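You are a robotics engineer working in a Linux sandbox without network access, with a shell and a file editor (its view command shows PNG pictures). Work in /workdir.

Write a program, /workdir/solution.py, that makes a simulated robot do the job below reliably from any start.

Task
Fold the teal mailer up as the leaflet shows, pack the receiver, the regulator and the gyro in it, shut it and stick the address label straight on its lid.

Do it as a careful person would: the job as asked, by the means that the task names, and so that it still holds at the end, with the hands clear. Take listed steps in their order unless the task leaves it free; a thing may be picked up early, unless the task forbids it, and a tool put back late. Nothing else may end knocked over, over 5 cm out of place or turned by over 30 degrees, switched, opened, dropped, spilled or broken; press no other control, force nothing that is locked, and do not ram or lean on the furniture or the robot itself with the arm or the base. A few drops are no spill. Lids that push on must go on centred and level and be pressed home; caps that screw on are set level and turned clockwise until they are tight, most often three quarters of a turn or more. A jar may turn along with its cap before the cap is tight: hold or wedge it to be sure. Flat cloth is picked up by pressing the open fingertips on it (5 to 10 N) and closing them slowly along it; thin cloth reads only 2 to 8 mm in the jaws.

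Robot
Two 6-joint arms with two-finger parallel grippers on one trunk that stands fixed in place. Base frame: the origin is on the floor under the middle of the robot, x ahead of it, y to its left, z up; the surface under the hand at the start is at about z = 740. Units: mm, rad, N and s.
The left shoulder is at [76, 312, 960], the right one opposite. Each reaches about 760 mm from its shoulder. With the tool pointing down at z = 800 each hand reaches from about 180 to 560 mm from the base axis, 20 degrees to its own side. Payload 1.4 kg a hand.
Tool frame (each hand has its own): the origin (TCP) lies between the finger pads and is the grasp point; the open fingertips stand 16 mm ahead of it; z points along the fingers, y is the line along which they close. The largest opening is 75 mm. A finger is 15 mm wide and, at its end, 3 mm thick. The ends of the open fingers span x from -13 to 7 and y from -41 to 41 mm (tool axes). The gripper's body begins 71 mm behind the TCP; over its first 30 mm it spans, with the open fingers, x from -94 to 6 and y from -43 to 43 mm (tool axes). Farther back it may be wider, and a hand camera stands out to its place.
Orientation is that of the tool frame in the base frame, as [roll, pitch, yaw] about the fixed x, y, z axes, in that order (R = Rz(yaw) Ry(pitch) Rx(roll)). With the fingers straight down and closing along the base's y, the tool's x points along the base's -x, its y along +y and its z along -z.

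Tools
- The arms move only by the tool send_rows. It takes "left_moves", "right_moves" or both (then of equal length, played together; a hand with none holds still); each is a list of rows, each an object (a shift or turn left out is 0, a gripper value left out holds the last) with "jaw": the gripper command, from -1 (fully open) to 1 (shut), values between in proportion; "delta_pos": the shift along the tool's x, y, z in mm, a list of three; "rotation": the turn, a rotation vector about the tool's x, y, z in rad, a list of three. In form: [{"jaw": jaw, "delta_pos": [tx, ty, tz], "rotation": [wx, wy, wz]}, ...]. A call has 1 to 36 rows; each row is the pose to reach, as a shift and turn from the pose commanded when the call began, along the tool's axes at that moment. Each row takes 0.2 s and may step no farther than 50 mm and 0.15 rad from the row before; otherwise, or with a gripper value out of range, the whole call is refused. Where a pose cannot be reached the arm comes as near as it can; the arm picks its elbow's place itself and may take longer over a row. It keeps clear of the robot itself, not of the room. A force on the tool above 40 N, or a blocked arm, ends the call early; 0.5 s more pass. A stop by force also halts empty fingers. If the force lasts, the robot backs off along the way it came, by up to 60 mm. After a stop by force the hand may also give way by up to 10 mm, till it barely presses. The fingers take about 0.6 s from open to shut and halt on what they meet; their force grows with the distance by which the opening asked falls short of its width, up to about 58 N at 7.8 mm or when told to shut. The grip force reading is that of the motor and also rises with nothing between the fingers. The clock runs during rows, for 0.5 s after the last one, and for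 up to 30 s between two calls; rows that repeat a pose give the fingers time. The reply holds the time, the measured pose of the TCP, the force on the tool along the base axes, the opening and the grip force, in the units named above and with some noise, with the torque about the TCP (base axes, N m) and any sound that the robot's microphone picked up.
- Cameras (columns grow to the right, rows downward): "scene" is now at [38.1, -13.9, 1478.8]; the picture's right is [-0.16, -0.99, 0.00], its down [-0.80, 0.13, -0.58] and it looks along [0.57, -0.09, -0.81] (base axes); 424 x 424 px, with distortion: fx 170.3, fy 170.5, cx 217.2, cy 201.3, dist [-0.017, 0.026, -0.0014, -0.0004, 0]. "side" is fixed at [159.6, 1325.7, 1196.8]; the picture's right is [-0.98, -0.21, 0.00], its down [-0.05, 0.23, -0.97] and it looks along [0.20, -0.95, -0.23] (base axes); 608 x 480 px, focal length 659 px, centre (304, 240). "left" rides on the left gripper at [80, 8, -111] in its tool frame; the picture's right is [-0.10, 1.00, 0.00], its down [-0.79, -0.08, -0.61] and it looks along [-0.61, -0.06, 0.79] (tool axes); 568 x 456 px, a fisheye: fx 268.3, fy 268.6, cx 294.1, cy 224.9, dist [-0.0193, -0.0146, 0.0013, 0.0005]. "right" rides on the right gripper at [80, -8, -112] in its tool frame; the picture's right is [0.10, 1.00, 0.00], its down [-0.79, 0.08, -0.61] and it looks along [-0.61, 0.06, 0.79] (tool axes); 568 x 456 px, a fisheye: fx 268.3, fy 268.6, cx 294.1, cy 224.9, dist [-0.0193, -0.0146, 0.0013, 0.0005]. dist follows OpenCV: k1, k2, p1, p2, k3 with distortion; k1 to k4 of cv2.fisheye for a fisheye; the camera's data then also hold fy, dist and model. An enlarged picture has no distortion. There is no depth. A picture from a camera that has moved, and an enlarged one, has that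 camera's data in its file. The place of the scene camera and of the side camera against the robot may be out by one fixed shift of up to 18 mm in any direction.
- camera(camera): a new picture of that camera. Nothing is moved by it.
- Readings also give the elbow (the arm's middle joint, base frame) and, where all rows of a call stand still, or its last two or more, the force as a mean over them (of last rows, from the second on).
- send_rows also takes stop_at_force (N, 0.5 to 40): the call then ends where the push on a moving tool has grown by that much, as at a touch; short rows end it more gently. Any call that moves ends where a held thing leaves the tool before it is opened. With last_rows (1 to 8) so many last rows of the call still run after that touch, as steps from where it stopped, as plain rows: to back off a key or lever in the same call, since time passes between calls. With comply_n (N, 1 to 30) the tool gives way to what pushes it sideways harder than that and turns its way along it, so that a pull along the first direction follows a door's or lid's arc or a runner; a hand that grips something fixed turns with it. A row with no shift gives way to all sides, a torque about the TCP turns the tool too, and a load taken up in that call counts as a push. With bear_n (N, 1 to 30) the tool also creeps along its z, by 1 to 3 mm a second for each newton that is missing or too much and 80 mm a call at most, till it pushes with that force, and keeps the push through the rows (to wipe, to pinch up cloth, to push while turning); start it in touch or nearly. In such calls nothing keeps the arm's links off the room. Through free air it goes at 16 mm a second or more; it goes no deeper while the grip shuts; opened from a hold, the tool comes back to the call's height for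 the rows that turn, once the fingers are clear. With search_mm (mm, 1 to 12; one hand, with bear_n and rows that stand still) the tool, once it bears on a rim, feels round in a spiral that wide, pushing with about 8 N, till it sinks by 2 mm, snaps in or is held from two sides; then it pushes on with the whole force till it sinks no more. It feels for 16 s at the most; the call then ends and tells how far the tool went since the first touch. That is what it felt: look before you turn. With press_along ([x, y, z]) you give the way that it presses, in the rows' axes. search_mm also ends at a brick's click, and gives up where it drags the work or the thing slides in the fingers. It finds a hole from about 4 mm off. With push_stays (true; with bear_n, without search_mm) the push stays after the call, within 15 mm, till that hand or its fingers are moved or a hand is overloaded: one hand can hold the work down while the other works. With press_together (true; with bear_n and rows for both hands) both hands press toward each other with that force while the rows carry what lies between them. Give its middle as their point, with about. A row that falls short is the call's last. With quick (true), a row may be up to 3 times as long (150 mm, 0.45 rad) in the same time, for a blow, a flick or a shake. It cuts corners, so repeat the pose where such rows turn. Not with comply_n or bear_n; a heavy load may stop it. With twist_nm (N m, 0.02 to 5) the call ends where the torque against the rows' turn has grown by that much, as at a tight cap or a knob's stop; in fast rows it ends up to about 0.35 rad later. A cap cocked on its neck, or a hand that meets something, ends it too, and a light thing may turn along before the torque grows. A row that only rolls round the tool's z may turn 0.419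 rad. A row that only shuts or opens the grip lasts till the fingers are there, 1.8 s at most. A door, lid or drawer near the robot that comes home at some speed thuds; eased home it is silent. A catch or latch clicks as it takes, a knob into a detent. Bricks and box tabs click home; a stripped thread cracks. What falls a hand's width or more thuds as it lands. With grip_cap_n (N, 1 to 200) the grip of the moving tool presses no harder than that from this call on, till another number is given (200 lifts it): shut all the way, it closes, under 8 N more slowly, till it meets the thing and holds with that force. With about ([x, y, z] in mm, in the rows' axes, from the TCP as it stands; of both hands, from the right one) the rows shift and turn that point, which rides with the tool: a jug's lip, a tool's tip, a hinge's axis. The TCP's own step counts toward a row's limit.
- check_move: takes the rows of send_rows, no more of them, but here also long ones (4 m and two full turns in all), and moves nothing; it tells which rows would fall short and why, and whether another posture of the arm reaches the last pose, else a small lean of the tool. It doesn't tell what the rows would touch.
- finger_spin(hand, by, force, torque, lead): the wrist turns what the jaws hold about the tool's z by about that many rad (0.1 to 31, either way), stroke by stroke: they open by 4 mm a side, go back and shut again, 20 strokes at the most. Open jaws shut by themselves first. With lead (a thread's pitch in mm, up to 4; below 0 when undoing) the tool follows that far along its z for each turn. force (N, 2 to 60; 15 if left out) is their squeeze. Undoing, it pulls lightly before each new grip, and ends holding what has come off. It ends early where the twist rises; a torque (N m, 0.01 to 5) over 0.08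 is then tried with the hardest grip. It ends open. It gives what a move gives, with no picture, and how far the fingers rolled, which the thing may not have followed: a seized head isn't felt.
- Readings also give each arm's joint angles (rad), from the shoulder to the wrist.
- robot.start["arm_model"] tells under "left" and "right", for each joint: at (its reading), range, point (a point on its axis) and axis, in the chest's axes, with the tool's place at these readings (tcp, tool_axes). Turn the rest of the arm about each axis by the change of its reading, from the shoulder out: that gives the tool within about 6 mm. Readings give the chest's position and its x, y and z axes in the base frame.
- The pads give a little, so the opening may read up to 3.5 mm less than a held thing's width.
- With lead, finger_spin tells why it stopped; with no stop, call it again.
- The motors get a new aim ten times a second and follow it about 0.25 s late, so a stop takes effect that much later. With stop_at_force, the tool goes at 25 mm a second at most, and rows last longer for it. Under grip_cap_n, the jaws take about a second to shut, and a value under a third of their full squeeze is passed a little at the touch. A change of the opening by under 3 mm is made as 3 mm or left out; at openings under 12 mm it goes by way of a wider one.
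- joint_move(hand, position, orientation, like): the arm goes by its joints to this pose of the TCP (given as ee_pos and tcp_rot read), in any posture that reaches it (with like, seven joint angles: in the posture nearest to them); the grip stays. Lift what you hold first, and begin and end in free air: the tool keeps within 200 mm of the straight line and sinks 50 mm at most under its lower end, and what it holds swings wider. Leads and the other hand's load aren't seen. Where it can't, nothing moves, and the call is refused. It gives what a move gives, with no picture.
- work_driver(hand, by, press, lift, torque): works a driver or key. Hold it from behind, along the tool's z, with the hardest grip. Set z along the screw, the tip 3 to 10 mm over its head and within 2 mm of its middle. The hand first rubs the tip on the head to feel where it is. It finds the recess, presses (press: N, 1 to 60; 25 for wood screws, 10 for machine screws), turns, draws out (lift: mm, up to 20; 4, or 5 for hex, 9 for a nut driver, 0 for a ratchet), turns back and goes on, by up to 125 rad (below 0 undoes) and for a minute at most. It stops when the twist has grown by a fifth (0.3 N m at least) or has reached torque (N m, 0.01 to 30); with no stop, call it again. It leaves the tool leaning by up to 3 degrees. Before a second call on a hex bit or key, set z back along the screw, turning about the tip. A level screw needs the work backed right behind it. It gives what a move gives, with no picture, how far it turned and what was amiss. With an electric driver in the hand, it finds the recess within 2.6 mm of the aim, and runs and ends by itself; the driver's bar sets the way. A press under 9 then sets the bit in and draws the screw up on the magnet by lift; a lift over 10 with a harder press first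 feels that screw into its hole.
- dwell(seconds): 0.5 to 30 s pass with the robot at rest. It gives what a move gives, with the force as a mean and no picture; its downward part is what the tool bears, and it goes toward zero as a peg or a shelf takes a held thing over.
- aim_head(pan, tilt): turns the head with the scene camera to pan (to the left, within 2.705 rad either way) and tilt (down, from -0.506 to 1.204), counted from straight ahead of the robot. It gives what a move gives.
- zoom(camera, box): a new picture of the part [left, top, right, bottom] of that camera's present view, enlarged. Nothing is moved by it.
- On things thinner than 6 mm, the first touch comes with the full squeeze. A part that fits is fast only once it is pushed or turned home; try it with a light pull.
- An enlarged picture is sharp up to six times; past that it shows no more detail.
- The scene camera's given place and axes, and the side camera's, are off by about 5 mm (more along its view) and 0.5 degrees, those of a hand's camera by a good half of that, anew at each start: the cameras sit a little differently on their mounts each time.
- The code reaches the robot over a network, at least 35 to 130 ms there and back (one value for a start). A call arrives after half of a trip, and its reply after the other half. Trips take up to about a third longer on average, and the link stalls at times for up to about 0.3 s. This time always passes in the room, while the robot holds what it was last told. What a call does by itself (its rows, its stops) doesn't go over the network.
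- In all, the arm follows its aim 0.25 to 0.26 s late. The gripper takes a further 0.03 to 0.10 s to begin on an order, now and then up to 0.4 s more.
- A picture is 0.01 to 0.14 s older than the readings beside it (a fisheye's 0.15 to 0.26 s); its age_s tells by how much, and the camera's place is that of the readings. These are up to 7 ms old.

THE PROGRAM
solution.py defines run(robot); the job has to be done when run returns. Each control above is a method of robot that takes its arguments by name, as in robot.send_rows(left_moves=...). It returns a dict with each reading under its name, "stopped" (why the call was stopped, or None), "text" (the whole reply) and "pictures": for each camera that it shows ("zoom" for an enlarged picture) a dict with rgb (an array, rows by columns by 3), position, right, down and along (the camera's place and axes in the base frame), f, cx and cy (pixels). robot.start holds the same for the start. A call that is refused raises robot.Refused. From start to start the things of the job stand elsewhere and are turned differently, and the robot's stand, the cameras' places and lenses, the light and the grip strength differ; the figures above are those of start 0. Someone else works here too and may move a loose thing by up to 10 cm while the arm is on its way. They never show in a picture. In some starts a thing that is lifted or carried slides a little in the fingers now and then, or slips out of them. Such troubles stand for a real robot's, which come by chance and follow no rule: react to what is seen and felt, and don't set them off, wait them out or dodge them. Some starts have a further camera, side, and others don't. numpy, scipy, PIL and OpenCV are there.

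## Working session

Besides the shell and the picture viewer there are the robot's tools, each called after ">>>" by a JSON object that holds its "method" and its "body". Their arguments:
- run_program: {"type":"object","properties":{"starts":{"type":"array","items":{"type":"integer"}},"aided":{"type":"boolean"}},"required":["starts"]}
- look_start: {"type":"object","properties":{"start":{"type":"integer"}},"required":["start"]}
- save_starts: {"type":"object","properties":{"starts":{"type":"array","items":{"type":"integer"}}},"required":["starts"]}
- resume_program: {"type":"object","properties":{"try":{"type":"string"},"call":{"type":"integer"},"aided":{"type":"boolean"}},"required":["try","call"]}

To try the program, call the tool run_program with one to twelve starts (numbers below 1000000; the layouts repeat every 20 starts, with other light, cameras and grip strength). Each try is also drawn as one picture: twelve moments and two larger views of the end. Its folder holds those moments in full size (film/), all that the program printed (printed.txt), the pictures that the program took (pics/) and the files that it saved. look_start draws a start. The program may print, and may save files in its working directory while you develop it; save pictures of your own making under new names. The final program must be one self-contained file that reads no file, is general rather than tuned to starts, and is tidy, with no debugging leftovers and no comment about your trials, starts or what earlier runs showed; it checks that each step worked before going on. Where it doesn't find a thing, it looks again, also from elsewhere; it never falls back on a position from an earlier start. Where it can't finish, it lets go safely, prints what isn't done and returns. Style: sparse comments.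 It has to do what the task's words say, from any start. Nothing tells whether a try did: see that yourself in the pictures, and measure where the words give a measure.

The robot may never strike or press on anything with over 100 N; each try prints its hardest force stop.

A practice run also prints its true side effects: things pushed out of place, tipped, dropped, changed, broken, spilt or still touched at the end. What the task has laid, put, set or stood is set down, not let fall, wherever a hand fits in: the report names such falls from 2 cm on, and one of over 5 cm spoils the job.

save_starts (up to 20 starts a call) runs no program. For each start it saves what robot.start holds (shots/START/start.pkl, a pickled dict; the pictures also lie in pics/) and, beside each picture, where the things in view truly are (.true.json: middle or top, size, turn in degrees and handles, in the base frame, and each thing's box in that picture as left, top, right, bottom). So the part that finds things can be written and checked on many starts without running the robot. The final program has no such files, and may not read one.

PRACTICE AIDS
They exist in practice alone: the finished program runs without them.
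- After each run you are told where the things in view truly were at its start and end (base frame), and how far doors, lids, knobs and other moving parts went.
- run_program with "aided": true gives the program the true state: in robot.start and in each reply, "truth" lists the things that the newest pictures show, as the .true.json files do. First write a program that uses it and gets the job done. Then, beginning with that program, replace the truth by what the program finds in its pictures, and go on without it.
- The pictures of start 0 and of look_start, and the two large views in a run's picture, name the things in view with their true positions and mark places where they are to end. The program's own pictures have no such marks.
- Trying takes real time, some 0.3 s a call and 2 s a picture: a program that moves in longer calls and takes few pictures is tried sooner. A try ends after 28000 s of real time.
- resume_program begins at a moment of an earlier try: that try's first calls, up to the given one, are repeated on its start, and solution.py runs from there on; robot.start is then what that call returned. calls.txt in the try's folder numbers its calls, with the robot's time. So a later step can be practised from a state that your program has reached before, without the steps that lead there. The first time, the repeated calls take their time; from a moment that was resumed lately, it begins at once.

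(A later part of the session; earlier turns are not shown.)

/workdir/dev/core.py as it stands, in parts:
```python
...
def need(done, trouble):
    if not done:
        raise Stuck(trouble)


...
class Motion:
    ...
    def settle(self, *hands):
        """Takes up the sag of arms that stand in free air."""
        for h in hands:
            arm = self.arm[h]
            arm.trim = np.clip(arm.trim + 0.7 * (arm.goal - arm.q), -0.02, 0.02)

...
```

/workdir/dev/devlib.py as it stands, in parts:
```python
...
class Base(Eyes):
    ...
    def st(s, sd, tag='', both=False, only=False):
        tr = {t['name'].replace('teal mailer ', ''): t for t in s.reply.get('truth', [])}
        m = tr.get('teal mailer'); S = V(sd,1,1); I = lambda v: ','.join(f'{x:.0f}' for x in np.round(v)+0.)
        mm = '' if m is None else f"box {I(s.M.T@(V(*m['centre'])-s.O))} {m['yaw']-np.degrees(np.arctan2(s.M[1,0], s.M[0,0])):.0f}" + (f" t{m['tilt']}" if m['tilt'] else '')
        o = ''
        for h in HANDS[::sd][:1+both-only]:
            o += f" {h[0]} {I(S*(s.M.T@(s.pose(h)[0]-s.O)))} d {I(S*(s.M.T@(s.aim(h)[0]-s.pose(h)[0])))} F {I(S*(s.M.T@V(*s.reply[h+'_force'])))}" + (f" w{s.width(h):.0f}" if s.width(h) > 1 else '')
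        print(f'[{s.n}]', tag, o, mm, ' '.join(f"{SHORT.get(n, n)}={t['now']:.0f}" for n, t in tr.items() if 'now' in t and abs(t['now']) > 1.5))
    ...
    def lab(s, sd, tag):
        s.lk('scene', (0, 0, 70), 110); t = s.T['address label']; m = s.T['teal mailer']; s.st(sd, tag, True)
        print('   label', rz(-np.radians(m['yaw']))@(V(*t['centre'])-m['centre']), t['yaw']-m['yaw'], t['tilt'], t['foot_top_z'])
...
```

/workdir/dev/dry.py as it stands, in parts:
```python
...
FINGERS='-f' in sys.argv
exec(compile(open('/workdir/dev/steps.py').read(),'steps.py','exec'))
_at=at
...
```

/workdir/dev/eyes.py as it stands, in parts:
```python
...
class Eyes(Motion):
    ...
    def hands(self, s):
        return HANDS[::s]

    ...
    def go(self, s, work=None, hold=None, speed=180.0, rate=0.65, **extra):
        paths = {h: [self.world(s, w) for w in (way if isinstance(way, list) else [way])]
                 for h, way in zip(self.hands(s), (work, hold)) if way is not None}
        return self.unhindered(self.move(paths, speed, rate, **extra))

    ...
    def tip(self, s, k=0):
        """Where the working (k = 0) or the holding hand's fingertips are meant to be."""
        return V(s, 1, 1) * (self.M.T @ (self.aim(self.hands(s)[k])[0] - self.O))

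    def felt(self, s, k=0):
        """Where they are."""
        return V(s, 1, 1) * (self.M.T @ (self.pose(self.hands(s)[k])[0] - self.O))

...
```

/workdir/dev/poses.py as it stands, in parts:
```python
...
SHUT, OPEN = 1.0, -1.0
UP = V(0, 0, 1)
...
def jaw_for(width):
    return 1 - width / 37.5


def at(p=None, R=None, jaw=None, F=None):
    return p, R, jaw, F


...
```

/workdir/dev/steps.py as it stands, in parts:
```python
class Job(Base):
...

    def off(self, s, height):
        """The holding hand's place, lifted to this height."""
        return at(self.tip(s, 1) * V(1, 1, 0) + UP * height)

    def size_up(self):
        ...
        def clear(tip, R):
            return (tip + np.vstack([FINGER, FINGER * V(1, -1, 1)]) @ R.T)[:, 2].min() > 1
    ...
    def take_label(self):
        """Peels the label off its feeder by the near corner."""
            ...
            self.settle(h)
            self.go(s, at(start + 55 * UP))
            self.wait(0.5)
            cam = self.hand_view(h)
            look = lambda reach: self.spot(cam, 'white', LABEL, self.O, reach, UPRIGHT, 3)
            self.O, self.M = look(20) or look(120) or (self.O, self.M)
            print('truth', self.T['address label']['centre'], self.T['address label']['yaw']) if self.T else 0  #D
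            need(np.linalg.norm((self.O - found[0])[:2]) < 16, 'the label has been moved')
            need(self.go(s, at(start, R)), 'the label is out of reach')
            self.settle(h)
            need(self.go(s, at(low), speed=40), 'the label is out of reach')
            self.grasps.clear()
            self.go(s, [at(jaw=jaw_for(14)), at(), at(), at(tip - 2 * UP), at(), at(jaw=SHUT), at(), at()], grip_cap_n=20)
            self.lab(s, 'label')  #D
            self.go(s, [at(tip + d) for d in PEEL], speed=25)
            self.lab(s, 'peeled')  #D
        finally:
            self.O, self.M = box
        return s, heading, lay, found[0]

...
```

```bash
cd /workdir; cat dev/e.py; echo ----; cat dev/devlib.py | head -90; sed -n '46,73p' dev/steps.py; sed -n '1,60p' dev/poses.py
```

```text
def run(robot):
    import sys
    out, sys.stdout = sys.stdout, open('out.txt', 'w', buffering=1)
    b = Job(robot)
    try:
        for k, (name, step) in enumerate(b.plan()):
            if k >= getattr(b, 'first', 0):
                print('STAGE', k); step(); print('clock', b.reply['clock']); b.first = k + 1; b.mark()
    except Exception as e:
        import traceback; traceback.print_exc(file=sys.stdout); print(k, repr(e), file=out)
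        if isinstance(e, Stuck): b.withdraw()
    b.save(); sys.stdout.close(); sys.stdout = out
----
import pickle, base64
np.set_printoptions(precision=1, suppress=True, linewidth=200)
SHORT = {'front wall':'F','back wall':'B','lid':'L','right outer wall':'Ro','right wall top':'Rt','right inner wall':'Ri','left outer wall':'Lo','left wall top':'Lt','left inner wall':'Li','right front ear':'Rfe','left front ear':'Lfe','right back ear':'Rbe','left back ear':'Lbe','right lid wing':'Rw','left lid wing':'Lw','tuck flap':'T'}
class Base(Eyes):
    def __init__(s, robot):
        s.log = []; s.T = {}; s.n = 0
        (Motion if STATE else Eyes).__init__(s, robot)
        if STATE:
            st = pickle.loads(base64.b64decode(STATE))
            for h in HANDS: s.arm[h].__dict__.update(st['arm'][h])
            s.__dict__.update(st['vars'])
    def mark(s):
        pickle.dump(dict(arm={h: s.arm[h].__dict__ for h in HANDS}, vars={k: v for k, v in s.__dict__.items() if k not in ('log', 'robot', 'arm', 'reply')}), open(f'state{s.n}.pkl', 'wb')); print('MARK', s.n)
    def note(s, r):
        for t in r.get('truth', []): s.T[t['name'].replace('teal mailer ', '')] = t
        return super().note(r)
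    def call(s, name, **k):
        r = super().call(name, **k); s.n += 1; s.log.append((name, k, r))
        e = ' | '.join(l for l in r['text'].split('\n') if not l.startswith(('left_', 'right_', 'clock', 'chest', 'head', 'left joints allow', 'right joints allow', 'stops so far')))
        if e and name not in ('zoom', 'camera'): print(f'[{s.n}]  !', e[:250])
        return r
    def frame(s):
        m = s.T['teal mailer']; s.O = V(m['centre'][0], m['centre'][1], 740); s.M = rz(np.radians(m['yaw']))
    def st(s, sd, tag='', both=False, only=False):
        tr = {t['name'].replace('teal mailer ', ''): t for t in s.reply.get('truth', [])}
        m = tr.get('teal mailer'); S = V(sd,1,1); I = lambda v: ','.join(f'{x:.0f}' for x in np.round(v)+0.)
        mm = '' if m is None else f"box {I(s.M.T@(V(*m['centre'])-s.O))} {m['yaw']-np.degrees(np.arctan2(s.M[1,0], s.M[0,0])):.0f}" + (f" t{m['tilt']}" if m['tilt'] else '')
        o = ''
        for h in HANDS[::sd][:1+both-only]:
            o += f" {h[0]} {I(S*(s.M.T@(s.pose(h)[0]-s.O)))} d {I(S*(s.M.T@(s.aim(h)[0]-s.pose(h)[0])))} F {I(S*(s.M.T@V(*s.reply[h+'_force'])))}" + (f" w{s.width(h):.0f}" if s.width(h) > 1 else '')
        print(f'[{s.n}]', tag, o, mm, ' '.join(f"{SHORT.get(n, n)}={t['now']:.0f}" for n, t in tr.items() if 'now' in t and abs(t['now']) > 1.5))
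    def lk(s, cam, P, half): return s.scene_view(s.O+s.M@V(*P), half)
    def see(s, sd, tag): s.lk('scene', (0, 70, 30), 290); s.st(sd, tag)
    def lab(s, sd, tag):
        s.lk('scene', (0, 0, 70), 110); t = s.T['address label']; m = s.T['teal mailer']; s.st(sd, tag, True)
        print('   label', rz(-np.radians(m['yaw']))@(V(*t['centre'])-m['centre']), t['yaw']-m['yaw'], t['tilt'], t['foot_top_z'])
    def cam(s, c): return s.call('camera', camera=c)
    def save(s): s.mark(); pickle.dump(s.log, open('log.pkl', 'wb'))
    def size_up(self):
        for tilt in (1.08, 0.98, 1.18):
            self.call('aim_head', pan=0, tilt=tilt)
            if self.calibrate():
                self.park()
                self.locate()
                return
        raise Stuck('the flat mailer is not in sight')

    def choose_start(self):
        """The side to begin on, and the place nearest to the blank's own where both hands work on it with ease."""
        O, M, taken, best = self.O, self.M, cKDTree(np.vstack([self.taken, UP])), (np.inf,)
        outline = np.vstack([P[0, ::5] for P in CARDS.values()])
        work, hold = [at((110, 183, 48), PRY), self.grip(70)], [at((-68, 165, 30), PIN), at((-70, 0, 0), HOLD)]
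        moves = sorted((np.hypot(x, y) / 20 + abs(a) / 6 + 4 * any((x, y, a)), x, y, a, s)
                       for x, y, a, s in product(range(-120, 31, 30), range(-90, 91, 30), range(-36, 37, 12), (1, -1)))
        for toll, dx, dy, spin, s in moves:
            if toll > best[0]:
                break
            self.O, self.M = O + V(dx, dy, 0), rz(np.radians(spin)) @ M
            room = taken.query(self.O + outline @ self.M.T)[0].min() if toll else 99
            beside = taken.query(self.O + self.M @ V(175 * s, 183, 0))[0]
            lack = V(12 - room, 40 - beside, self.edge + 60 - self.O[0], *(25 - V(*self.ease(s, work, hold))))
            best = min(best, (toll + (np.maximum(lack, 0) ** 2).sum() / 15, s, self.O.tolist(), spin))
        self.O, self.M = O, M
        print('start', best)  #D
        return best[1], V(*best[2]), rz(np.radians(best[3])) @ M

# ---------------------------------------------------------------- the job
# Steps are written for the right hand at work and the left one holding; s = -1 mirrors them.

SHUT, OPEN = 1.0, -1.0
UP = V(0, 0, 1)
FREE = (0, 0, 0)
BACK = 88
TAG = {1: '+', -1: '-'}
WALLS = {s: {name + tag: 90 for name in ('front ear', 'back ear', 'outer', 'top', 'inner')} for s, tag in TAG.items()}
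# colour, size and place along the mailer
PARTS = {'receiver': ('green', (56, 34, 16), 0), 'regulator': ('blue', (52, 32, 18), -48), 'gyro': ('yellow', (42, 30, 16), 48)}
LABEL, LABEL_Z, ON_LID = block(85, 70, 0.2), TABLE + 75, V(0, -3, 65)
UPRIGHT = range(-140, -39, 5)
SAG = {1: 2 * UP, -1: 9 * UP}  # how much lower than it reads a hand hangs at the feeder
DRIFT = V(3.5, -2, 0), rz(np.radians(-1))  # allows for the label's give in the grip
PEEL = V((-1, 0, 7), (-3, -1, 14), (-6, -2, 24), (-10, -4, 38), (-10, -15, 60))


def finger_edges():
    back = np.arange(0, 72, 2.0)
    slope, thick = np.interp(back, (0, 48, 59, 69), (-6, -48, -60, -94)), np.interp(back, (0, 28, 76), (3, 7, 25))
    return np.vstack([np.stack([x + 0 * back, y, -back], 1) for x in (slope, 6.5) for y in (thick, 0 * back)])


FINGER = finger_edges()


def jaw_for(width):
    return 1 - width / 37.5


def at(p=None, R=None, jaw=None, F=None):
    return p, R, jaw, F


def lean(x, y, heading):
    """Fingers down and leaning toward x and y, the camera on the side given in degrees."""
    return ori((x, y, -1), (cosd(heading), sind(heading), 0))


SQUARE = rz(-np.pi / 2)
PRY, PIN, HOLD, DRAG = lean(-0.09, 0.2, -90), lean(0.45, 0.35, -142), lean(0.35, 0, 188), lean(-0.6, 0.25, -15)
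ASIDE = V(230, -40, 170), lean(-0.3, 0.2, -60)
BESIDE = V(195, -5, 100), lean(-1.6, 0.3, -105)
ASTRIDE, DAB = lean(-0.05, 0.58, -90), lean(0.6, -0.1, 180)
PINCH = V(-56, -58.3, 38), lean(0.75, 0.05, 180)
EAR_LEANS = {'back': [(-1.15, -0.17, -86), (-1.25, -0.2, -82), (-1.7, -0.2, -87), (-2, 0.4, -100), (-1.7, 1.1, -120),
                      (-1.25, 1.35, -146)],
             'front': [(-0.6, 0.3, 16), (-0.65, 0.4, 16), (-0.9, 0.45, 11), (-1, 0.35, 9), (-1, 0.25, 9), (-1, 0.1, 10)]}


def mirrored(point):
    p, R, jaw, F = point
    flip = V(-1, 1, 1)
    return (None if p is None else flip * p, None if R is None else flip[:, None] * R * V(1, -1, 1), jaw,
            None if F is None else flip * F)


def corner(R, way):
    """From the middle of the shut fingertips to their corner that lies farthest this way."""
```

```bash
cd /workdir; cp dev/steps.py dev/steps_114.py; cp dev/eyes.py dev/eyes_114.py; cp dev/poses.py dev/poses_114.py
python3 - <<'E'
import re
p='/workdir/dev/steps.py'; s=open(p).read()
old=s[s.index("            need(self.go(s, at(start, R)), 'the label is out of reach')"):s.index("            self.lab(s, 'label')  #D")]
new='''            need(self.arrive(s, at(start, R)) and self.arrive(s, at((2 * start + low) / 3), speed=40)
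                 and self.arrive(s, at(low), speed=40), 'the label is out of reach')
            self.grasps.clear()
            self.go(s, [at(jaw=jaw_for(14)), at(), at(), at(tip - 2 * UP), at()], grip_cap_n=20)
            self.st(s, 'astride')  #D
            self.go(s, [at(tip - 2 * UP), at(jaw=SHUT), at(), at()])
'''
s=s.replace(old,new)
s=s.replace('''    def off(self, s, height):''','''    def arrive(self, s, point, **extra):
        """Goes to a point in free air, and works against the joints' friction till the hand is there."""
        done = self.go(s, point, **extra)
        for _ in range(3):
            self.st(s, 'arrive')  #D
            if not done or np.linalg.norm(self.tip(s) - self.felt(s)) < 4:
                break
            self.settle(self.hands(s)[0])
            done = self.go(s, [at()] * 2)
        return done

    def off(self, s, height):''')
open(p,'w').write(s)
E
cat > dev/e2.py <<'E'
def run(robot):
    import sys
    out, sys.stdout = sys.stdout, open('out.txt', 'w', buffering=1)
    b = Job(robot)
    try:
        b.size_up()
        b.take_label()
    except Exception as e:
        import traceback; traceback.print_exc(file=sys.stdout); print(repr(e), file=out)
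    sys.stdout.close(); sys.stdout = out
E
./mk dev/e2.py
```

```text
(no output)
```

>>> {"method": "run_program", "body": {"starts": [41,56,80,84,85,87,77,46,97,54,43,90], "aided": true}}

```text
start 41: the program ran to its end; ended at 69 s after 52 calls; force stops 0; side effects: ml label is still touched; picture: runs/115_start41/film.png
truly, at the start (base frame, mm): teal mailer middle [237.0, 4.0, 741.0], turned -77.0 degrees; receiver middle [443.0, 393.0, 752.0], turned 61.0 degrees; teal mailer inside top [241.0, 5.0, 743.0], turned -77.0 degrees; regulator middle [510.0, 360.0, 753.0], turned 68.0 degrees; gyro middle [376.0, 426.0, 752.0], turned 70.0 degrees; address label middle [278.0, -338.0, 815.0], turned -98.0 degrees; teal mailer back wall middle [323.0, 23.0, 741.0], turned to -0.0 degrees (shut 90.0, open 0.0); teal mailer right back ear middle [346.0, -89.0, 741.0], turned to 0.0 degrees (shut 90.0, open 0.0); teal mailer right outer wall middle [264.0, -118.0, 741.0], turned to -0.0 degrees (shut 90.0, open 0.0); teal mailer front wall middle [151.0, -15.0, 741.0], turned to -0.0 degrees (shut 90.0, open 0.0); spares tray middle [443.0, 393.0, 746.0], turned 64.0 degrees; teal mailer right wall top middle [271.0, -152.0, 741.0], turned to 0.0 degrees (shut 90.0, open 0.0); teal mailer lid middle [407.0, 42.0, 741.0], turned to -0.0 degrees (shut 90.0, open 0.0); teal mailer left back ear middle [296.0, 135.0, 741.0], turned to 0.0 degrees (shut 90.0, open 0.0); teal mailer left outer wall middle [209.0, 126.0, 741.0], turned to -0.0 degrees (shut 90.0, open 0.0); teal mailer right front ear middle [177.0, -127.0, 741.0], turned to -0.0 degrees (shut 90.0, open 0.0)
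truly, at the end (base frame, mm): teal mailer middle [237.0, 4.0, 741.0], turned -77.0 degrees; receiver middle [443.0, 393.0, 752.0], turned 61.0 degrees; teal mailer inside top [241.0, 5.0, 743.0], turned -77.0 degrees; regulator middle [510.0, 360.0, 753.0], turned 68.0 degrees; gyro middle [376.0, 426.0, 752.0], turned 70.0 degrees; address label middle [259.0, -342.0, 861.0], turned -102.0 degrees; label feeder middle [326.0, -345.0, 777.0], turned -98.0 degrees; teal mailer right inner wall middle [279.0, -185.0, 741.0], turned to 0.0 degrees (shut 90.0, open 0.0); teal mailer right wall top middle [271.0, -152.0, 741.0], turned to 0.0 degrees (shut 90.0, open 0.0); teal mailer right outer wall middle [264.0, -118.0, 741.0], turned to -0.0 degrees (shut 90.0, open 0.0); teal mailer right front ear middle [177.0, -127.0, 741.0], turned to -0.0 degrees (shut 90.0, open 0.0); teal mailer right back ear middle [346.0, -89.0, 741.0], turned to 0.0 degrees (shut 90.0, open 0.0); teal mailer front wall middle [151.0, -15.0, 741.0], turned to -0.0 degrees (shut 90.0, open 0.0); teal mailer right lid wing middle [430.0, -60.0, 741.0], turned to 0.0 degrees (shut 90.0, open 0.0); teal mailer back wall middle [323.0, 23.0, 741.0], turned to -0.0 degrees (shut 90.0, open 0.0); teal mailer lid middle [407.0, 42.0, 741.0], turned to -0.0 degrees (shut 90.0, open 0.0)
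truly, parts that move: teal mailer back wall turns from 90 (shut) to 0 (open) degrees: -0 at the start, -0 to -0 on the way, -0 at the end; teal mailer right back ear turns from 90 (shut) to 0 (open) degrees: 0 at the start, 0 to 0 on the way, 0 at the end; teal mailer right outer wall turns from 90 (shut) to 0 (open) degrees: -0 at the start, -0 to -0 on the way, -0 at the end; teal mailer front wall turns from 90 (shut) to 0 (open) degrees: -0 at the start, -0 to -0 on the way, -0 at the end; teal mailer right wall top turns from 90 (shut) to 0 (open) degrees: 0 at the start, 0 to 0 on the way, 0 at the end; teal mailer lid turns from 90 (shut) to 0 (open) degrees: -0 at the start, -0 to -0 on the way, -0 at the end; teal mailer left back ear turns from 90 (shut) to 0 (open) degrees: 0 at the start, 0 to 0 on the way, 0 at the end; teal mailer left outer wall turns from 90 (shut) to 0 (open) degrees: -0 at the start, -0 to -0 on the way, -0 at the end

start 56: the program ran to its end; ended at 67 s after 52 calls; force stops 0; side effects: ml label is still touched; picture: runs/115_start56/film.png
truly, at the start (base frame, mm): teal mailer middle [277.0, -100.0, 741.0], turned -113.0 degrees; receiver middle [254.0, 297.0, 752.0], turned 0.0 degrees; teal mailer inside top [280.0, -101.0, 743.0], turned -113.0 degrees; regulator middle [258.0, 222.0, 753.0], turned 7.0 degrees; gyro middle [250.0, 372.0, 752.0], turned 9.0 degrees; address label middle [306.0, -448.0, 815.0], turned -115.0 degrees; teal mailer back wall middle [358.0, -135.0, 741.0], turned to -0.0 degrees (shut 90.0, open 0.0); teal mailer left back ear middle [402.0, -29.0, 741.0], turned to 0.0 degrees (shut 90.0, open 0.0); teal mailer front wall middle [196.0, -65.0, 741.0], turned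 to 0.0 degrees (shut 90.0, open 0.0); teal mailer right back ear middle [311.0, -240.0, 741.0], turned to 0.0 degrees (shut 90.0, open 0.0); spares tray middle [254.0, 297.0, 746.0], turned 3.0 degrees; teal mailer left outer wall middle [326.0, 15.0, 741.0], turned to -0.0 degrees (shut 90.0, open 0.0); teal mailer right outer wall middle [227.0, -215.0, 741.0], turned to -0.0 degrees (shut 90.0, open 0.0); teal mailer lid middle [437.0, -169.0, 741.0], turned to -0.0 degrees (shut 90.0, open 0.0); teal mailer left inner wall middle [354.0, 78.0, 741.0], turned to 0.0 degrees (shut 90.0, open 0.0); teal mailer left wall top middle [340.0, 47.0, 741.0], turned to 0.0 degrees (shut 90.0, open 0.0)
truly, at the end (base frame, mm): teal mailer middle [277.0, -100.0, 741.0], turned -113.0 degrees; receiver middle [254.0, 297.0, 752.0], turned 0.0 degrees; teal mailer inside top [280.0, -101.0, 743.0], turned -113.0 degrees; regulator middle [258.0, 222.0, 753.0], turned 7.0 degrees; gyro middle [250.0, 372.0, 752.0], turned 9.0 degrees; address label middle [290.0, -445.0, 857.0], turned -118.0 degrees; label feeder middle [350.0, -468.0, 777.0], turned -115.0 degrees; teal mailer right inner wall middle [200.0, -278.0, 741.0], turned to 0.0 degrees (shut 90.0, open 0.0); teal mailer right back ear middle [311.0, -240.0, 741.0], turned to 0.0 degrees (shut 90.0, open 0.0); teal mailer right wall top middle [213.0, -247.0, 741.0], turned to 0.0 degrees (shut 90.0, open 0.0); teal mailer right lid wing middle [395.0, -266.0, 741.0], turned to 0.0 degrees (shut 90.0, open 0.0); teal mailer right outer wall middle [227.0, -215.0, 741.0], turned to -0.0 degrees (shut 90.0, open 0.0); teal mailer right front ear middle [152.0, -171.0, 741.0], turned to -0.0 degrees (shut 90.0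, open 0.0); teal mailer back wall middle [358.0, -135.0, 741.0], turned to -0.0 degrees (shut 90.0, open 0.0); teal mailer lid middle [437.0, -169.0, 741.0], turned to -0.0 degrees (shut 90.0, open 0.0); teal mailer tuck flap middle [513.0, -202.0, 741.0], turned to -0.0 degrees (shut 90.0, open 0.0)
truly, parts that move: teal mailer back wall turns from 90 (shut) to 0 (open) degrees: -0 at the start, -0 to -0 on the way, -0 at the end; teal mailer left back ear turns from 90 (shut) to 0 (open) degrees: 0 at the start, 0 to 0 on the way, 0 at the end; teal mailer front wall turns from 90 (shut) to 0 (open) degrees: 0 at the start, 0 to 0 on the way, 0 at the end; teal mailer right back ear turns from 90 (shut) to 0 (open) degrees: 0 at the start, 0 to 0 on the way, 0 at the end; teal mailer left outer wall turns from 90 (shut) to 0 (open) degrees: -0 at the start, -0 to -0 on the way, -0 at the end; teal mailer right outer wall turns from 90 (shut) to 0 (open) degrees: -0 at the start, -0 to -0 on the way, -0 at the end; teal mailer lid turns from 90 (shut) to 0 (open) degrees: -0 at the start, -0 to -0 on the way, -0 at the end; teal mailer left inner wall turns from 90 (shut) to 0 (open) degrees: 0 at the start, 0 to 0 on the way, 0 at the end

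start 80: the program ran to its end; ended at 70 s after 52 calls; force stops 0; side effects: ml label is still touched; picture: runs/115_start80/film.png
truly, at the start (base frame, mm): teal mailer middle [334.0, -87.0, 741.0], turned -80.0 degrees; receiver middle [533.0, 291.0, 752.0], turned 17.0 degrees; teal mailer inside top [338.0, -87.0, 743.0], turned -80.0 degrees; regulator middle [559.0, 221.0, 753.0], turned 24.0 degrees; gyro middle [507.0, 362.0, 752.0], turned 26.0 degrees; address label middle [354.0, -434.0, 815.0], turned -109.0 degrees; sunscreen middle [315.0, 535.0, 781.0], turned -100.0 degrees; teal mailer front wall middle [248.0, -103.0, 741.0], turned to -0.0 degrees (shut 90.0, open 0.0); teal mailer right outer wall middle [357.0, -210.0, 741.0], turned to -0.0 degrees (shut 90.0, open 0.0); teal mailer right front ear middle [270.0, -216.0, 741.0], turned to -0.0 degrees (shut 90.0, open 0.0); teal mailer back wall middle [421.0, -72.0, 741.0], turned to -0.0 degrees (shut 90.0, open 0.0); teal mailer right wall top middle [363.0, -245.0, 741.0], turned to 0.0 degrees (shut 90.0, open 0.0); teal mailer right back ear middle [440.0, -185.0, 741.0], turned to 0.0 degrees (shut 90.0, open 0.0); teal mailer left front ear middle [228.0, 10.0, 741.0], turned to -0.0 degrees (shut 90.0, open 0.0); teal mailer left outer wall middle [312.0, 36.0, 741.0], turned to -0.0 degrees (shut 90.0, open 0.0); teal mailer right inner wall middle [369.0, -278.0, 741.0], turned to 0.0 degrees (shut 90.0, open 0.0)
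truly, at the end (base frame, mm): teal mailer middle [334.0, -87.0, 741.0], turned -80.0 degrees; receiver middle [533.0, 291.0, 752.0], turned 17.0 degrees; teal mailer inside top [338.0, -87.0, 743.0], turned -80.0 degrees; regulator middle [559.0, 221.0, 753.0], turned 24.0 degrees; gyro middle [507.0, 362.0, 752.0], turned 26.0 degrees; address label middle [336.0, -437.0, 861.0], turned -112.0 degrees; label feeder middle [399.0, -450.0, 777.0], turned -109.0 degrees; teal mailer right inner wall middle [369.0, -278.0, 741.0], turned to 0.0 degrees (shut 90.0, open 0.0); teal mailer right wall top middle [363.0, -245.0, 741.0], turned to 0.0 degrees (shut 90.0, open 0.0); teal mailer right front ear middle [270.0, -216.0, 741.0], turned to -0.0 degrees (shut 90.0, open 0.0); teal mailer right outer wall middle [357.0, -210.0, 741.0], turned to -0.0 degrees (shut 90.0, open 0.0); teal mailer right back ear middle [440.0, -185.0, 741.0], turned to 0.0 degrees (shut 90.0, open 0.0); teal mailer front wall middle [248.0, -103.0, 741.0], turned to -0.0 degrees (shut 90.0, open 0.0); teal mailer right lid wing middle [525.0, -160.0, 741.0], turned to 0.0 degrees (shut 90.0, open 0.0); teal mailer back wall middle [421.0, -72.0, 741.0], turned to -0.0 degrees (shut 90.0, open 0.0); teal mailer lid middle [506.0, -56.0, 741.0], turned to -0.0 degrees (shut 90.0, open 0.0)
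truly, parts that move: teal mailer front wall turns from 90 (shut) to 0 (open) degrees: -0 at the start, -0 to -0 on the way, -0 at the end; teal mailer right outer wall turns from 90 (shut) to 0 (open) degrees: -0 at the start, -0 to -0 on the way, -0 at the end; teal mailer right front ear turns from 90 (shut) to 0 (open) degrees: -0 at the start, -0 to -0 on the way, -0 at the end; teal mailer back wall turns from 90 (shut) to 0 (open) degrees: -0 at the start, -0 to -0 on the way, -0 at the end; teal mailer right wall top turns from 90 (shut) to 0 (open) degrees: 0 at the start, 0 to 0 on the way, 0 at the end; teal mailer right back ear turns from 90 (shut) to 0 (open) degrees: 0 at the start, 0 to 0 on the way, 0 at the end; teal mailer left front ear turns from 90 (shut) to 0 (open) degrees: -0 at the start, -0 to -0 on the way, -0 at the end; teal mailer left outer wall turns from 90 (shut) to 0 (open) degrees: -0 at the start, -0 to -0 on the way, -0 at the end

start 84: the program ran to its end; ended at 69 s after 53 calls; force stops 0; side effects: ml label is still touched; picture: runs/115_start84/film.png
truly, at the start (base frame, mm): teal mailer middle [258.0, -112.0, 741.0], turned -104.0 degrees; receiver middle [343.0, 270.0, 752.0], turned -10.0 degrees; teal mailer inside top [262.0, -113.0, 743.0], turned -104.0 degrees; regulator middle [335.0, 195.0, 753.0], turned -3.0 degrees; gyro middle [351.0, 345.0, 752.0], turned -1.0 degrees; address label middle [328.0, -466.0, 815.0], turned -94.0 degrees; teal mailer left inner wall middle [306.0, 76.0, 741.0], turned to 0.0 degrees (shut 90.0, open 0.0); teal mailer left wall top middle [297.0, 43.0, 741.0], turned to 0.0 degrees (shut 90.0, open 0.0); teal mailer left outer wall middle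 [289.0, 9.0, 741.0], turned to -0.0 degrees (shut 90.0, open 0.0); teal mailer left front ear middle [202.0, 20.0, 741.0], turned to -0.0 degrees (shut 90.0, open 0.0); teal mailer front wall middle [173.0, -91.0, 741.0], turned to 0.0 degrees (shut 90.0, open 0.0); teal mailer back wall middle [343.0, -134.0, 741.0], turned to -0.0 degrees (shut 90.0, open 0.0); teal mailer right outer wall middle [227.0, -234.0, 741.0], turned to -0.0 degrees (shut 90.0, open 0.0); teal mailer left back ear middle [370.0, -22.0, 741.0], turned to 0.0 degrees (shut 90.0, open 0.0); teal mailer right front ear middle [146.0, -203.0, 741.0], turned to -0.0 degrees (shut 90.0, open 0.0); teal mailer right back ear middle [314.0, -245.0, 741.0], turned to 0.0 degrees (shut 90.0, open 0.0)
truly, at the end (base frame, mm): teal mailer middle [258.0, -112.0, 741.0], turned -104.0 degrees; receiver middle [343.0, 270.0, 752.0], turned -10.0 degrees; teal mailer inside top [262.0, -113.0, 743.0], turned -104.0 degrees; regulator middle [335.0, 195.0, 753.0], turned -3.0 degrees; gyro middle [351.0, 345.0, 752.0], turned -1.0 degrees; address label middle [304.0, -476.0, 860.0], turned -98.0 degrees; label feeder middle [375.0, -470.0, 777.0], turned -94.0 degrees; teal mailer right inner wall middle [210.0, -301.0, 741.0], turned to 0.0 degrees (shut 90.0, open 0.0); teal mailer right wall top middle [219.0, -267.0, 741.0], turned to 0.0 degrees (shut 90.0, open 0.0); teal mailer right back ear middle [314.0, -245.0, 741.0], turned to 0.0 degrees (shut 90.0, open 0.0); teal mailer right outer wall middle [227.0, -234.0, 741.0], turned to -0.0 degrees (shut 90.0, open 0.0); teal mailer right lid wing middle [401.0, -257.0, 741.0], turned to 0.0 degrees (shut 90.0, open 0.0); teal mailer back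 wall middle [343.0, -134.0, 741.0], turned to -0.0 degrees (shut 90.0, open 0.0); teal mailer lid middle [427.0, -155.0, 741.0], turned to -0.0 degrees (shut 90.0, open 0.0); teal mailer tuck flap middle [507.0, -176.0, 741.0], turned to -0.0 degrees (shut 90.0, open 0.0); teal mailer front wall middle [173.0, -91.0, 741.0], turned to 0.0 degrees (shut 90.0, open 0.0)
truly, parts that move: teal mailer left inner wall turns from 90 (shut) to 0 (open) degrees: 0 at the start, 0 to 0 on the way, 0 at the end; teal mailer left wall top turns from 90 (shut) to 0 (open) degrees: 0 at the start, 0 to 0 on the way, 0 at the end; teal mailer left outer wall turns from 90 (shut) to 0 (open) degrees: -0 at the start, -0 to -0 on the way, -0 at the end; teal mailer left front ear turns from 90 (shut) to 0 (open) degrees: -0 at the start, -0 to -0 on the way, -0 at the end; teal mailer front wall turns from 90 (shut) to 0 (open) degrees: 0 at the start, 0 to 0 on the way, 0 at the end; teal mailer back wall turns from 90 (shut) to 0 (open) degrees: -0 at the start, -0 to -0 on the way, -0 at the end; teal mailer right outer wall turns from 90 (shut) to 0 (open) degrees: -0 at the start, -0 to -0 on the way, -0 at the end; teal mailer left back ear turns from 90 (shut) to 0 (open) degrees: 0 at the start, 0 to 0 on the way, 0 at the end

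start 85: the program ran to its end; ended at 67 s after 52 calls; force stops 0; side effects: none; picture: runs/115_start85/film.png
truly, at the start (base frame, mm): teal mailer middle [399.0, -82.0, 741.0], turned -75.0 degrees; receiver middle [596.0, 251.0, 752.0], turned -116.0 degrees; teal mailer inside top [403.0, -81.0, 743.0], turned -75.0 degrees; regulator middle [527.0, 280.0, 753.0], turned -109.0 degrees; gyro middle [665.0, 222.0, 752.0], turned -107.0 degrees; address label middle [391.0, -485.0, 815.0], turned -70.0 degrees; teal mailer left inner wall middle [348.0, 106.0, 741.0], turned to 0.0 degrees (shut 90.0, open 0.0); teal mailer left wall top middle [357.0, 72.0, 741.0], turned to 0.0 degrees (shut 90.0, open 0.0); teal mailer left outer wall middle [366.0, 39.0, 741.0], turned to -0.0 degrees (shut 90.0, open 0.0); teal mailer left front ear middle [285.0, 6.0, 741.0], turned to -0.0 degrees (shut 90.0, open 0.0); teal mailer left back ear middle [452.0, 52.0, 741.0], turned to 0.0 degrees (shut 90.0, open 0.0); label feeder middle [436.0, -469.0, 777.0], turned -70.0 degrees; teal mailer front wall middle [315.0, -105.0, 741.0], turned to 0.0 degrees (shut 90.0, open 0.0); teal mailer left lid wing middle [540.0, 66.0, 741.0], turned to 0.0 degrees (shut 90.0, open 0.0); teal mailer back wall middle [484.0, -58.0, 741.0], turned to -0.0 degrees (shut 90.0, open 0.0); teal mailer lid middle [567.0, -35.0, 741.0], turned to -0.0 degrees (shut 90.0, open 0.0)
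truly, at the end (base frame, mm): teal mailer middle [399.0, -82.0, 741.0], turned -75.0 degrees; receiver middle [596.0, 251.0, 752.0], turned -116.0 degrees; teal mailer inside top [403.0, -81.0, 743.0], turned -75.0 degrees; regulator middle [527.0, 280.0, 753.0], turned -109.0 degrees; gyro middle [665.0, 222.0, 752.0], turned -107.0 degrees; address label middle [391.0, -485.0, 815.0], turned -70.0 degrees; label feeder middle [436.0, -469.0, 777.0], turned -70.0 degrees; sunscreen middle [315.0, 485.0, 781.0], turned -100.0 degrees; stopwatch middle [314.0, 566.0, 748.0], turned -75.0 degrees; teal mailer right inner wall middle [450.0, -269.0, 741.0], turned to 0.0 degrees (shut 90.0, open 0.0); field tray middle [445.0, 530.0, 755.0], turned 0.0 degrees; teal mailer right wall top middle [441.0, -236.0, 741.0], turned to 0.0 degrees (shut 90.0, open 0.0); teal mailer right front ear middle [346.0, -215.0, 741.0], turned to -0.0 degrees (shut 90.0, open 0.0); teal mailer right outer wall middle [432.0, -202.0, 741.0], turned to -0.0 degrees (shut 90.0, open 0.0); teal mailer left inner wall middle [348.0, 106.0, 741.0], turned to 0.0 degrees (shut 90.0, open 0.0); teal mailer left wall top middle [357.0, 72.0, 741.0], turned to 0.0 degrees (shut 90.0, open 0.0)
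truly, parts that move: teal mailer left inner wall turns from 90 (shut) to 0 (open) degrees: 0 at the start, 0 to 0 on the way, 0 at the end; teal mailer left wall top turns from 90 (shut) to 0 (open) degrees: 0 at the start, 0 to 0 on the way, 0 at the end; teal mailer left outer wall turns from 90 (shut) to 0 (open) degrees: -0 at the start, -0 to -0 on the way, -0 at the end; teal mailer left front ear turns from 90 (shut) to 0 (open) degrees: -0 at the start, -0 to -0 on the way, -0 at the end; teal mailer left back ear turns from 90 (shut) to 0 (open) degrees: 0 at the start, 0 to 0 on the way, 0 at the end; teal mailer front wall turns from 90 (shut) to 0 (open) degrees: 0 at the start, 0 to 0 on the way, 0 at the end; teal mailer left lid wing turns from 90 (shut) to 0 (open) degrees: 0 at the start, 0 to 0 on the way, 0 at the end; teal mailer back wall turns from 90 (shut) to 0 (open) degrees: -0 at the start, -0 to -0 on the way, -0 at the end

start 87: the program ran to its end; ended at 67 s after 52 calls; force stops 0; side effects: ml label is still touched; picture: runs/115_start87/film.png
truly, at the start (base frame, mm): teal mailer middle [263.0, -44.0, 741.0], turned -102.0 degrees; receiver middle [308.0, 342.0, 752.0], turned -145.0 degrees; teal mailer inside top [267.0, -45.0, 743.0], turned -102.0 degrees; regulator middle [262.0, 402.0, 753.0], turned -138.0 degrees; gyro middle [353.0, 283.0, 752.0], turned -136.0 degrees; address label middle [251.0, -363.0, 815.0], turned -91.0 degrees; teal mailer back wall middle [349.0, -63.0, 741.0], turned to -0.0 degrees (shut 90.0, open 0.0); teal mailer left inner wall middle [305.0, 146.0, 741.0], turned to 0.0 degrees (shut 90.0, open 0.0); teal mailer front wall middle [178.0, -25.0, 741.0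], turned to 0.0 degrees (shut 90.0, open 0.0); teal mailer left wall top middle [298.0, 112.0, 741.0], turned to 0.0 degrees (shut 90.0, open 0.0); teal mailer left outer wall middle [290.0, 78.0, 741.0], turned to -0.0 degrees (shut 90.0, open 0.0); spares tray middle [308.0, 342.0, 746.0], turned -142.0 degrees; teal mailer right outer wall middle [236.0, -166.0, 741.0], turned to -0.0 degrees (shut 90.0, open 0.0); teal mailer left back ear middle [373.0, 50.0, 741.0], turned to 0.0 degrees (shut 90.0, open 0.0); teal mailer left front ear middle [203.0, 87.0, 741.0], turned to -0.0 degrees (shut 90.0, open 0.0); teal mailer right back ear middle [323.0, -175.0, 741.0], turned to 0.0 degrees (shut 90.0, open 0.0)
truly, at the end (base frame, mm): teal mailer middle [263.0, -44.0, 741.0], turned -102.0 degrees; receiver middle [308.0, 342.0, 752.0], turned -145.0 degrees; teal mailer inside top [267.0, -45.0, 743.0], turned -102.0 degrees; regulator middle [262.0, 402.0, 753.0], turned -138.0 degrees; gyro middle [353.0, 283.0, 752.0], turned -136.0 degrees; address label middle [244.0, -371.0, 857.0], turned -90.0 degrees; label feeder middle [299.0, -364.0, 777.0], turned -90.0 degrees; teal mailer right inner wall middle [221.0, -233.0, 741.0], turned to 0.0 degrees (shut 90.0, open 0.0); teal mailer right wall top middle [229.0, -200.0, 741.0], turned to 0.0 degrees (shut 90.0, open 0.0); teal mailer right outer wall middle [236.0, -166.0, 741.0], turned to -0.0 degrees (shut 90.0, open 0.0); teal mailer right back ear middle [323.0, -175.0, 741.0], turned to 0.0 degrees (shut 90.0, open 0.0); teal mailer right front ear middle [154.0, -137.0, 741.0], turned to -0.0 degrees (shut 90.0, open 0.0); teal mailer right lid wing middle [411.0, -184.0, 741.0], turned to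 0.0 degrees (shut 90.0, open 0.0); teal mailer back wall middle [349.0, -63.0, 741.0], turned to -0.0 degrees (shut 90.0, open 0.0); teal mailer front wall middle [178.0, -25.0, 741.0], turned to 0.0 degrees (shut 90.0, open 0.0); teal mailer lid middle [434.0, -82.0, 741.0], turned to -0.0 degrees (shut 90.0, open 0.0)
truly, parts that move: teal mailer back wall turns from 90 (shut) to 0 (open) degrees: -0 at the start, -0 to -0 on the way, -0 at the end; teal mailer left inner wall turns from 90 (shut) to 0 (open) degrees: 0 at the start, 0 to 0 on the way, 0 at the end; teal mailer front wall turns from 90 (shut) to 0 (open) degrees: 0 at the start, 0 to 0 on the way, 0 at the end; teal mailer left wall top turns from 90 (shut) to 0 (open) degrees: 0 at the start, 0 to 0 on the way, 0 at the end; teal mailer left outer wall turns from 90 (shut) to 0 (open) degrees: -0 at the start, -0 to -0 on the way, -0 at the end; teal mailer right outer wall turns from 90 (shut) to 0 (open) degrees: -0 at the start, -0 to -0 on the way, -0 at the end; teal mailer left back ear turns from 90 (shut) to 0 (open) degrees: 0 at the start, 0 to 0 on the way, 0 at the end; teal mailer left front ear turns from 90 (shut) to 0 (open) degrees: -0 at the start, -0 to -0 on the way, -0 at the end

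start 77: the program ran to its end; ended at 64 s after 52 calls; force stops 0; side effects: none; picture: runs/115_start77/film.png
truly, at the start (base frame, mm): teal mailer middle [348.0, -40.0, 741.0], turned -73.0 degrees; receiver middle [559.0, 240.0, 752.0], turned -84.0 degrees; teal mailer inside top [351.0, -39.0, 743.0], turned -73.0 degrees; regulator middle [485.0, 229.0, 753.0], turned -77.0 degrees; gyro middle [633.0, 252.0, 752.0], turned -75.0 degrees; address label middle [351.0, -458.0, 815.0], turned -88.0 degrees; teal mailer right front ear middle [298.0, -175.0, 741.0], turned to -0.0 degrees (shut 90.0, open 0.0); teal mailer front wall middle [264.0, -65.0, 741.0], turned to 0.0 degrees (shut 90.0, open 0.0); sunscreen middle [315.0, 535.0, 781.0], turned -100.0 degrees; teal mailer right outer wall middle [384.0, -160.0, 741.0], turned to -0.0 degrees (shut 90.0, open 0.0); teal mailer right wall top middle [394.0, -193.0, 741.0], turned to 0.0 degrees (shut 90.0, open 0.0); teal mailer right inner wall middle [404.0, -226.0, 741.0], turned to 0.0 degrees (shut 90.0, open 0.0); teal mailer right back ear middle [464.0, -125.0, 741.0], turned to 0.0 degrees (shut 90.0, open 0.0); teal mailer back wall middle [432.0, -14.0, 741.0], turned to -0.0 degrees (shut 90.0, open 0.0); stopwatch middle [314.0, 616.0, 748.0], turned -75.0 degrees; teal mailer left front ear middle [231.0, 45.0, 741.0], turned to -0.0 degrees (shut 90.0, open 0.0)
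truly, at the end (base frame, mm): teal mailer middle [348.0, -40.0, 741.0], turned -73.0 degrees; receiver middle [559.0, 240.0, 752.0], turned -84.0 degrees; teal mailer inside top [351.0, -39.0, 743.0], turned -73.0 degrees; regulator middle [485.0, 229.0, 753.0], turned -77.0 degrees; gyro middle [633.0, 252.0, 752.0], turned -75.0 degrees; address label middle [351.0, -458.0, 815.0], turned -88.0 degrees; label feeder middle [399.0, -456.0, 777.0], turned -88.0 degrees; sunscreen middle [315.0, 535.0, 781.0], turned -100.0 degrees; teal mailer right inner wall middle [404.0, -226.0, 741.0], turned to 0.0 degrees (shut 90.0, open 0.0); stopwatch middle [314.0, 616.0, 748.0], turned -75.0 degrees; teal mailer right wall top middle [394.0, -193.0, 741.0], turned to 0.0 degrees (shut 90.0, open 0.0); teal mailer right front ear middle [298.0, -175.0, 741.0], turned to -0.0 degrees (shut 90.0, open 0.0); teal mailer left inner wall middle [291.0, 146.0, 741.0], turned to 0.0 degrees (shut 90.0, open 0.0); field tray middle [445.0, 580.0, 755.0], turned 0.0 degrees; teal mailer right outer wall middle [384.0, -160.0, 741.0], turned to -0.0 degrees (shut 90.0, open 0.0); teal mailer left wall top middle [301.0, 113.0, 741.0], turned to 0.0 degrees (shut 90.0, open 0.0)
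truly, parts that move: teal mailer right front ear turns from 90 (shut) to 0 (open) degrees: -0 at the start, -0 to -0 on the way, -0 at the end; teal mailer front wall turns from 90 (shut) to 0 (open) degrees: 0 at the start, 0 to 0 on the way, 0 at the end; teal mailer right outer wall turns from 90 (shut) to 0 (open) degrees: -0 at the start, -0 to -0 on the way, -0 at the end; teal mailer right wall top turns from 90 (shut) to 0 (open) degrees: 0 at the start, 0 to 0 on the way, 0 at the end; teal mailer right inner wall turns from 90 (shut) to 0 (open) degrees: 0 at the start, 0 to 0 on the way, 0 at the end; teal mailer right back ear turns from 90 (shut) to 0 (open) degrees: 0 at the start, 0 to 0 on the way, 0 at the end; teal mailer back wall turns from 90 (shut) to 0 (open) degrees: -0 at the start, -0 to -0 on the way, -0 at the end; teal mailer left front ear turns from 90 (shut) to 0 (open) degrees: -0 at the start, -0 to -0 on the way, -0 at the end

start 46: the program ran to its end; ended at 71 s after 56 calls; force stops 0; side effects: ml label is still touched; picture: runs/115_start46/film.png
truly, at the start (base frame, mm): teal mailer middle [279.0, -43.0, 741.0], turned -100.0 degrees; receiver middle [565.0, 332.0, 752.0], turned 102.0 degrees; teal mailer inside top [282.0, -44.0, 743.0], turned -100.0 degrees; regulator middle [637.0, 352.0, 753.0], turned 109.0 degrees; gyro middle [493.0, 312.0, 752.0], turned 111.0 degrees; address label middle [318.0, -404.0, 815.0], turned -58.0 degrees; sunscreen middle [265.0, 585.0, 781.0], turned -100.0 degrees; stopwatch middle [264.0, 666.0, 748.0], turned -75.0 degrees; teal mailer right outer wall middle [256.0, -166.0, 741.0], turned to -0.0 degrees (shut 90.0, open 0.0); field tray middle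 [395.0, 630.0, 755.0], turned 0.0 degrees; teal mailer front wall middle [192.0, -27.0, 741.0], turned to -0.0 degrees (shut 90.0, open 0.0); teal mailer right front ear middle [172.0, -140.0, 741.0], turned to -0.0 degrees (shut 90.0, open 0.0); teal mailer right wall top middle [250.0, -200.0, 741.0], turned to 0.0 degrees (shut 90.0, open 0.0); teal mailer back wall middle [365.0, -59.0, 741.0], turned to -0.0 degrees (shut 90.0, open 0.0); teal mailer right back ear middle [343.0, -172.0, 741.0], turned to 0.0 degrees (shut 90.0, open 0.0); teal mailer right inner wall middle [243.0, -234.0, 741.0], turned to 0.0 degrees (shut 90.0, open 0.0)
truly, at the end (base frame, mm): teal mailer middle [279.0, -43.0, 741.0], turned -100.0 degrees; receiver middle [565.0, 332.0, 752.0], turned 102.0 degrees; teal mailer inside top [282.0, -44.0, 743.0], turned -100.0 degrees; regulator middle [637.0, 352.0, 753.0], turned 109.0 degrees; gyro middle [493.0, 312.0, 752.0], turned 111.0 degrees; address label middle [313.0, -413.0, 856.0], turned -58.0 degrees; label feeder middle [358.0, -378.0, 777.0], turned -58.0 degrees; teal mailer right inner wall middle [243.0, -234.0, 741.0], turned to 0.0 degrees (shut 90.0, open 0.0); teal mailer right wall top middle [250.0, -200.0, 741.0], turned to 0.0 degrees (shut 90.0, open 0.0); teal mailer right outer wall middle [256.0, -166.0, 741.0], turned to -0.0 degrees (shut 90.0, open 0.0); teal mailer right back ear middle [343.0, -172.0, 741.0], turned to 0.0 degrees (shut 90.0, open 0.0); teal mailer right lid wing middle [431.0, -178.0, 741.0], turned to 0.0 degrees (shut 90.0, open 0.0); teal mailer right front ear middle [172.0, -140.0, 741.0], turned to -0.0 degrees (shut 90.0, open 0.0); teal mailer back wall middle [365.0,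 -59.0, 741.0], turned to -0.0 degrees (shut 90.0, open 0.0); teal mailer lid middle [450.0, -75.0, 741.0], turned to -0.0 degrees (shut 90.0, open 0.0); teal mailer front wall middle [192.0, -27.0, 741.0], turned to -0.0 degrees (shut 90.0, open 0.0)
truly, parts that move: teal mailer right outer wall turns from 90 (shut) to 0 (open) degrees: -0 at the start, -0 to -0 on the way, -0 at the end; teal mailer front wall turns from 90 (shut) to 0 (open) degrees: -0 at the start, -0 to -0 on the way, -0 at the end; teal mailer right front ear turns from 90 (shut) to 0 (open) degrees: -0 at the start, -0 to -0 on the way, -0 at the end; teal mailer right wall top turns from 90 (shut) to 0 (open) degrees: 0 at the start, 0 to 0 on the way, 0 at the end; teal mailer back wall turns from 90 (shut) to 0 (open) degrees: -0 at the start, -0 to -0 on the way, -0 at the end; teal mailer right back ear turns from 90 (shut) to 0 (open) degrees: 0 at the start, 0 to 0 on the way, 0 at the end; teal mailer right inner wall turns from 90 (shut) to 0 (open) degrees: 0 at the start, 0 to 0 on the way, 0 at the end; teal mailer left inner wall turns from 90 (shut) to 0 (open) degrees: 0 at the start, 0 to 0 on the way, 0 at the end

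start 97: the program ran to its end; ended at 61 s after 51 calls; force stops 0; side effects: ml label is still touched; picture: runs/115_start97/film.png
truly, at the start (base frame, mm): teal mailer middle [348.0, -40.0, 741.0], turned -73.0 degrees; receiver middle [559.0, 240.0, 752.0], turned -84.0 degrees; teal mailer inside top [351.0, -39.0, 743.0], turned -73.0 degrees; regulator middle [485.0, 229.0, 753.0], turned -77.0 degrees; gyro middle [633.0, 252.0, 752.0], turned -75.0 degrees; address label middle [351.0, -458.0, 815.0], turned -88.0 degrees; sunscreen middle [315.0, 535.0, 781.0], turned -100.0 degrees; teal mailer front wall middle [264.0, -65.0, 741.0], turned to 0.0 degrees (shut 90.0, open 0.0); teal mailer right front ear middle [298.0, -175.0, 741.0], turned to -0.0 degrees (shut 90.0, open 0.0); teal mailer right outer wall middle [384.0, -160.0, 741.0], turned to -0.0 degrees (shut 90.0, open 0.0); teal mailer right wall top middle [394.0, -193.0, 741.0], turned to 0.0 degrees (shut 90.0, open 0.0); stopwatch middle [314.0, 616.0, 748.0], turned -75.0 degrees; teal mailer back wall middle [432.0, -14.0, 741.0], turned to -0.0 degrees (shut 90.0, open 0.0); teal mailer right inner wall middle [404.0, -226.0, 741.0], turned to 0.0 degrees (shut 90.0, open 0.0); teal mailer right back ear middle [464.0, -125.0, 741.0], turned to 0.0 degrees (shut 90.0, open 0.0); teal mailer left front ear middle [231.0, 45.0, 741.0], turned to -0.0 degrees (shut 90.0, open 0.0)
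truly, at the end (base frame, mm): teal mailer middle [348.0, -40.0, 741.0], turned -73.0 degrees; receiver middle [559.0, 240.0, 752.0], turned -84.0 degrees; teal mailer inside top [351.0, -39.0, 743.0], turned -73.0 degrees; regulator middle [485.0, 229.0, 753.0], turned -77.0 degrees; gyro middle [633.0, 252.0, 752.0], turned -75.0 degrees; address label middle [339.0, -461.0, 860.0], turned -83.0 degrees; label feeder middle [399.0, -456.0, 777.0], turned -88.0 degrees; sunscreen middle [315.0, 535.0, 781.0], turned -100.0 degrees; teal mailer right inner wall middle [404.0, -226.0, 741.0], turned to 0.0 degrees (shut 90.0, open 0.0); stopwatch middle [314.0, 616.0, 748.0], turned -75.0 degrees; teal mailer right wall top middle [394.0, -193.0, 741.0], turned to 0.0 degrees (shut 90.0, open 0.0); teal mailer right front ear middle [298.0, -175.0, 741.0], turned to -0.0 degrees (shut 90.0, open 0.0); teal mailer left inner wall middle [291.0, 146.0, 741.0], turned to 0.0 degrees (shut 90.0, open 0.0); field tray middle [445.0, 580.0, 755.0], turned 0.0 degrees; teal mailer right outer wall middle [384.0, -160.0, 741.0], turned to -0.0 degrees (shut 90.0, open 0.0); teal mailer left wall top middle [301.0, 113.0, 741.0], turned to 0.0 degrees (shut 90.0, open 0.0)
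truly, parts that move: teal mailer front wall turns from 90 (shut) to 0 (open) degrees: 0 at the start, 0 to 0 on the way, 0 at the end; teal mailer right front ear turns from 90 (shut) to 0 (open) degrees: -0 at the start, -0 to -0 on the way, -0 at the end; teal mailer right outer wall turns from 90 (shut) to 0 (open) degrees: -0 at the start, -0 to -0 on the way, -0 at the end; teal mailer right wall top turns from 90 (shut) to 0 (open) degrees: 0 at the start, 0 to 0 on the way, 0 at the end; teal mailer back wall turns from 90 (shut) to 0 (open) degrees: -0 at the start, -0 to -0 on the way, -0 at the end; teal mailer right inner wall turns from 90 (shut) to 0 (open) degrees: 0 at the start, 0 to 0 on the way, 0 at the end; teal mailer right back ear turns from 90 (shut) to 0 (open) degrees: 0 at the start, 0 to 0 on the way, 0 at the end; teal mailer left front ear turns from 90 (shut) to 0 (open) degrees: -0 at the start, -0 to -0 on the way, -0 at the end

start 54: the program ran to its end; ended at 67 s after 51 calls; force stops 0; side effects: none; picture: runs/115_start54/film.png
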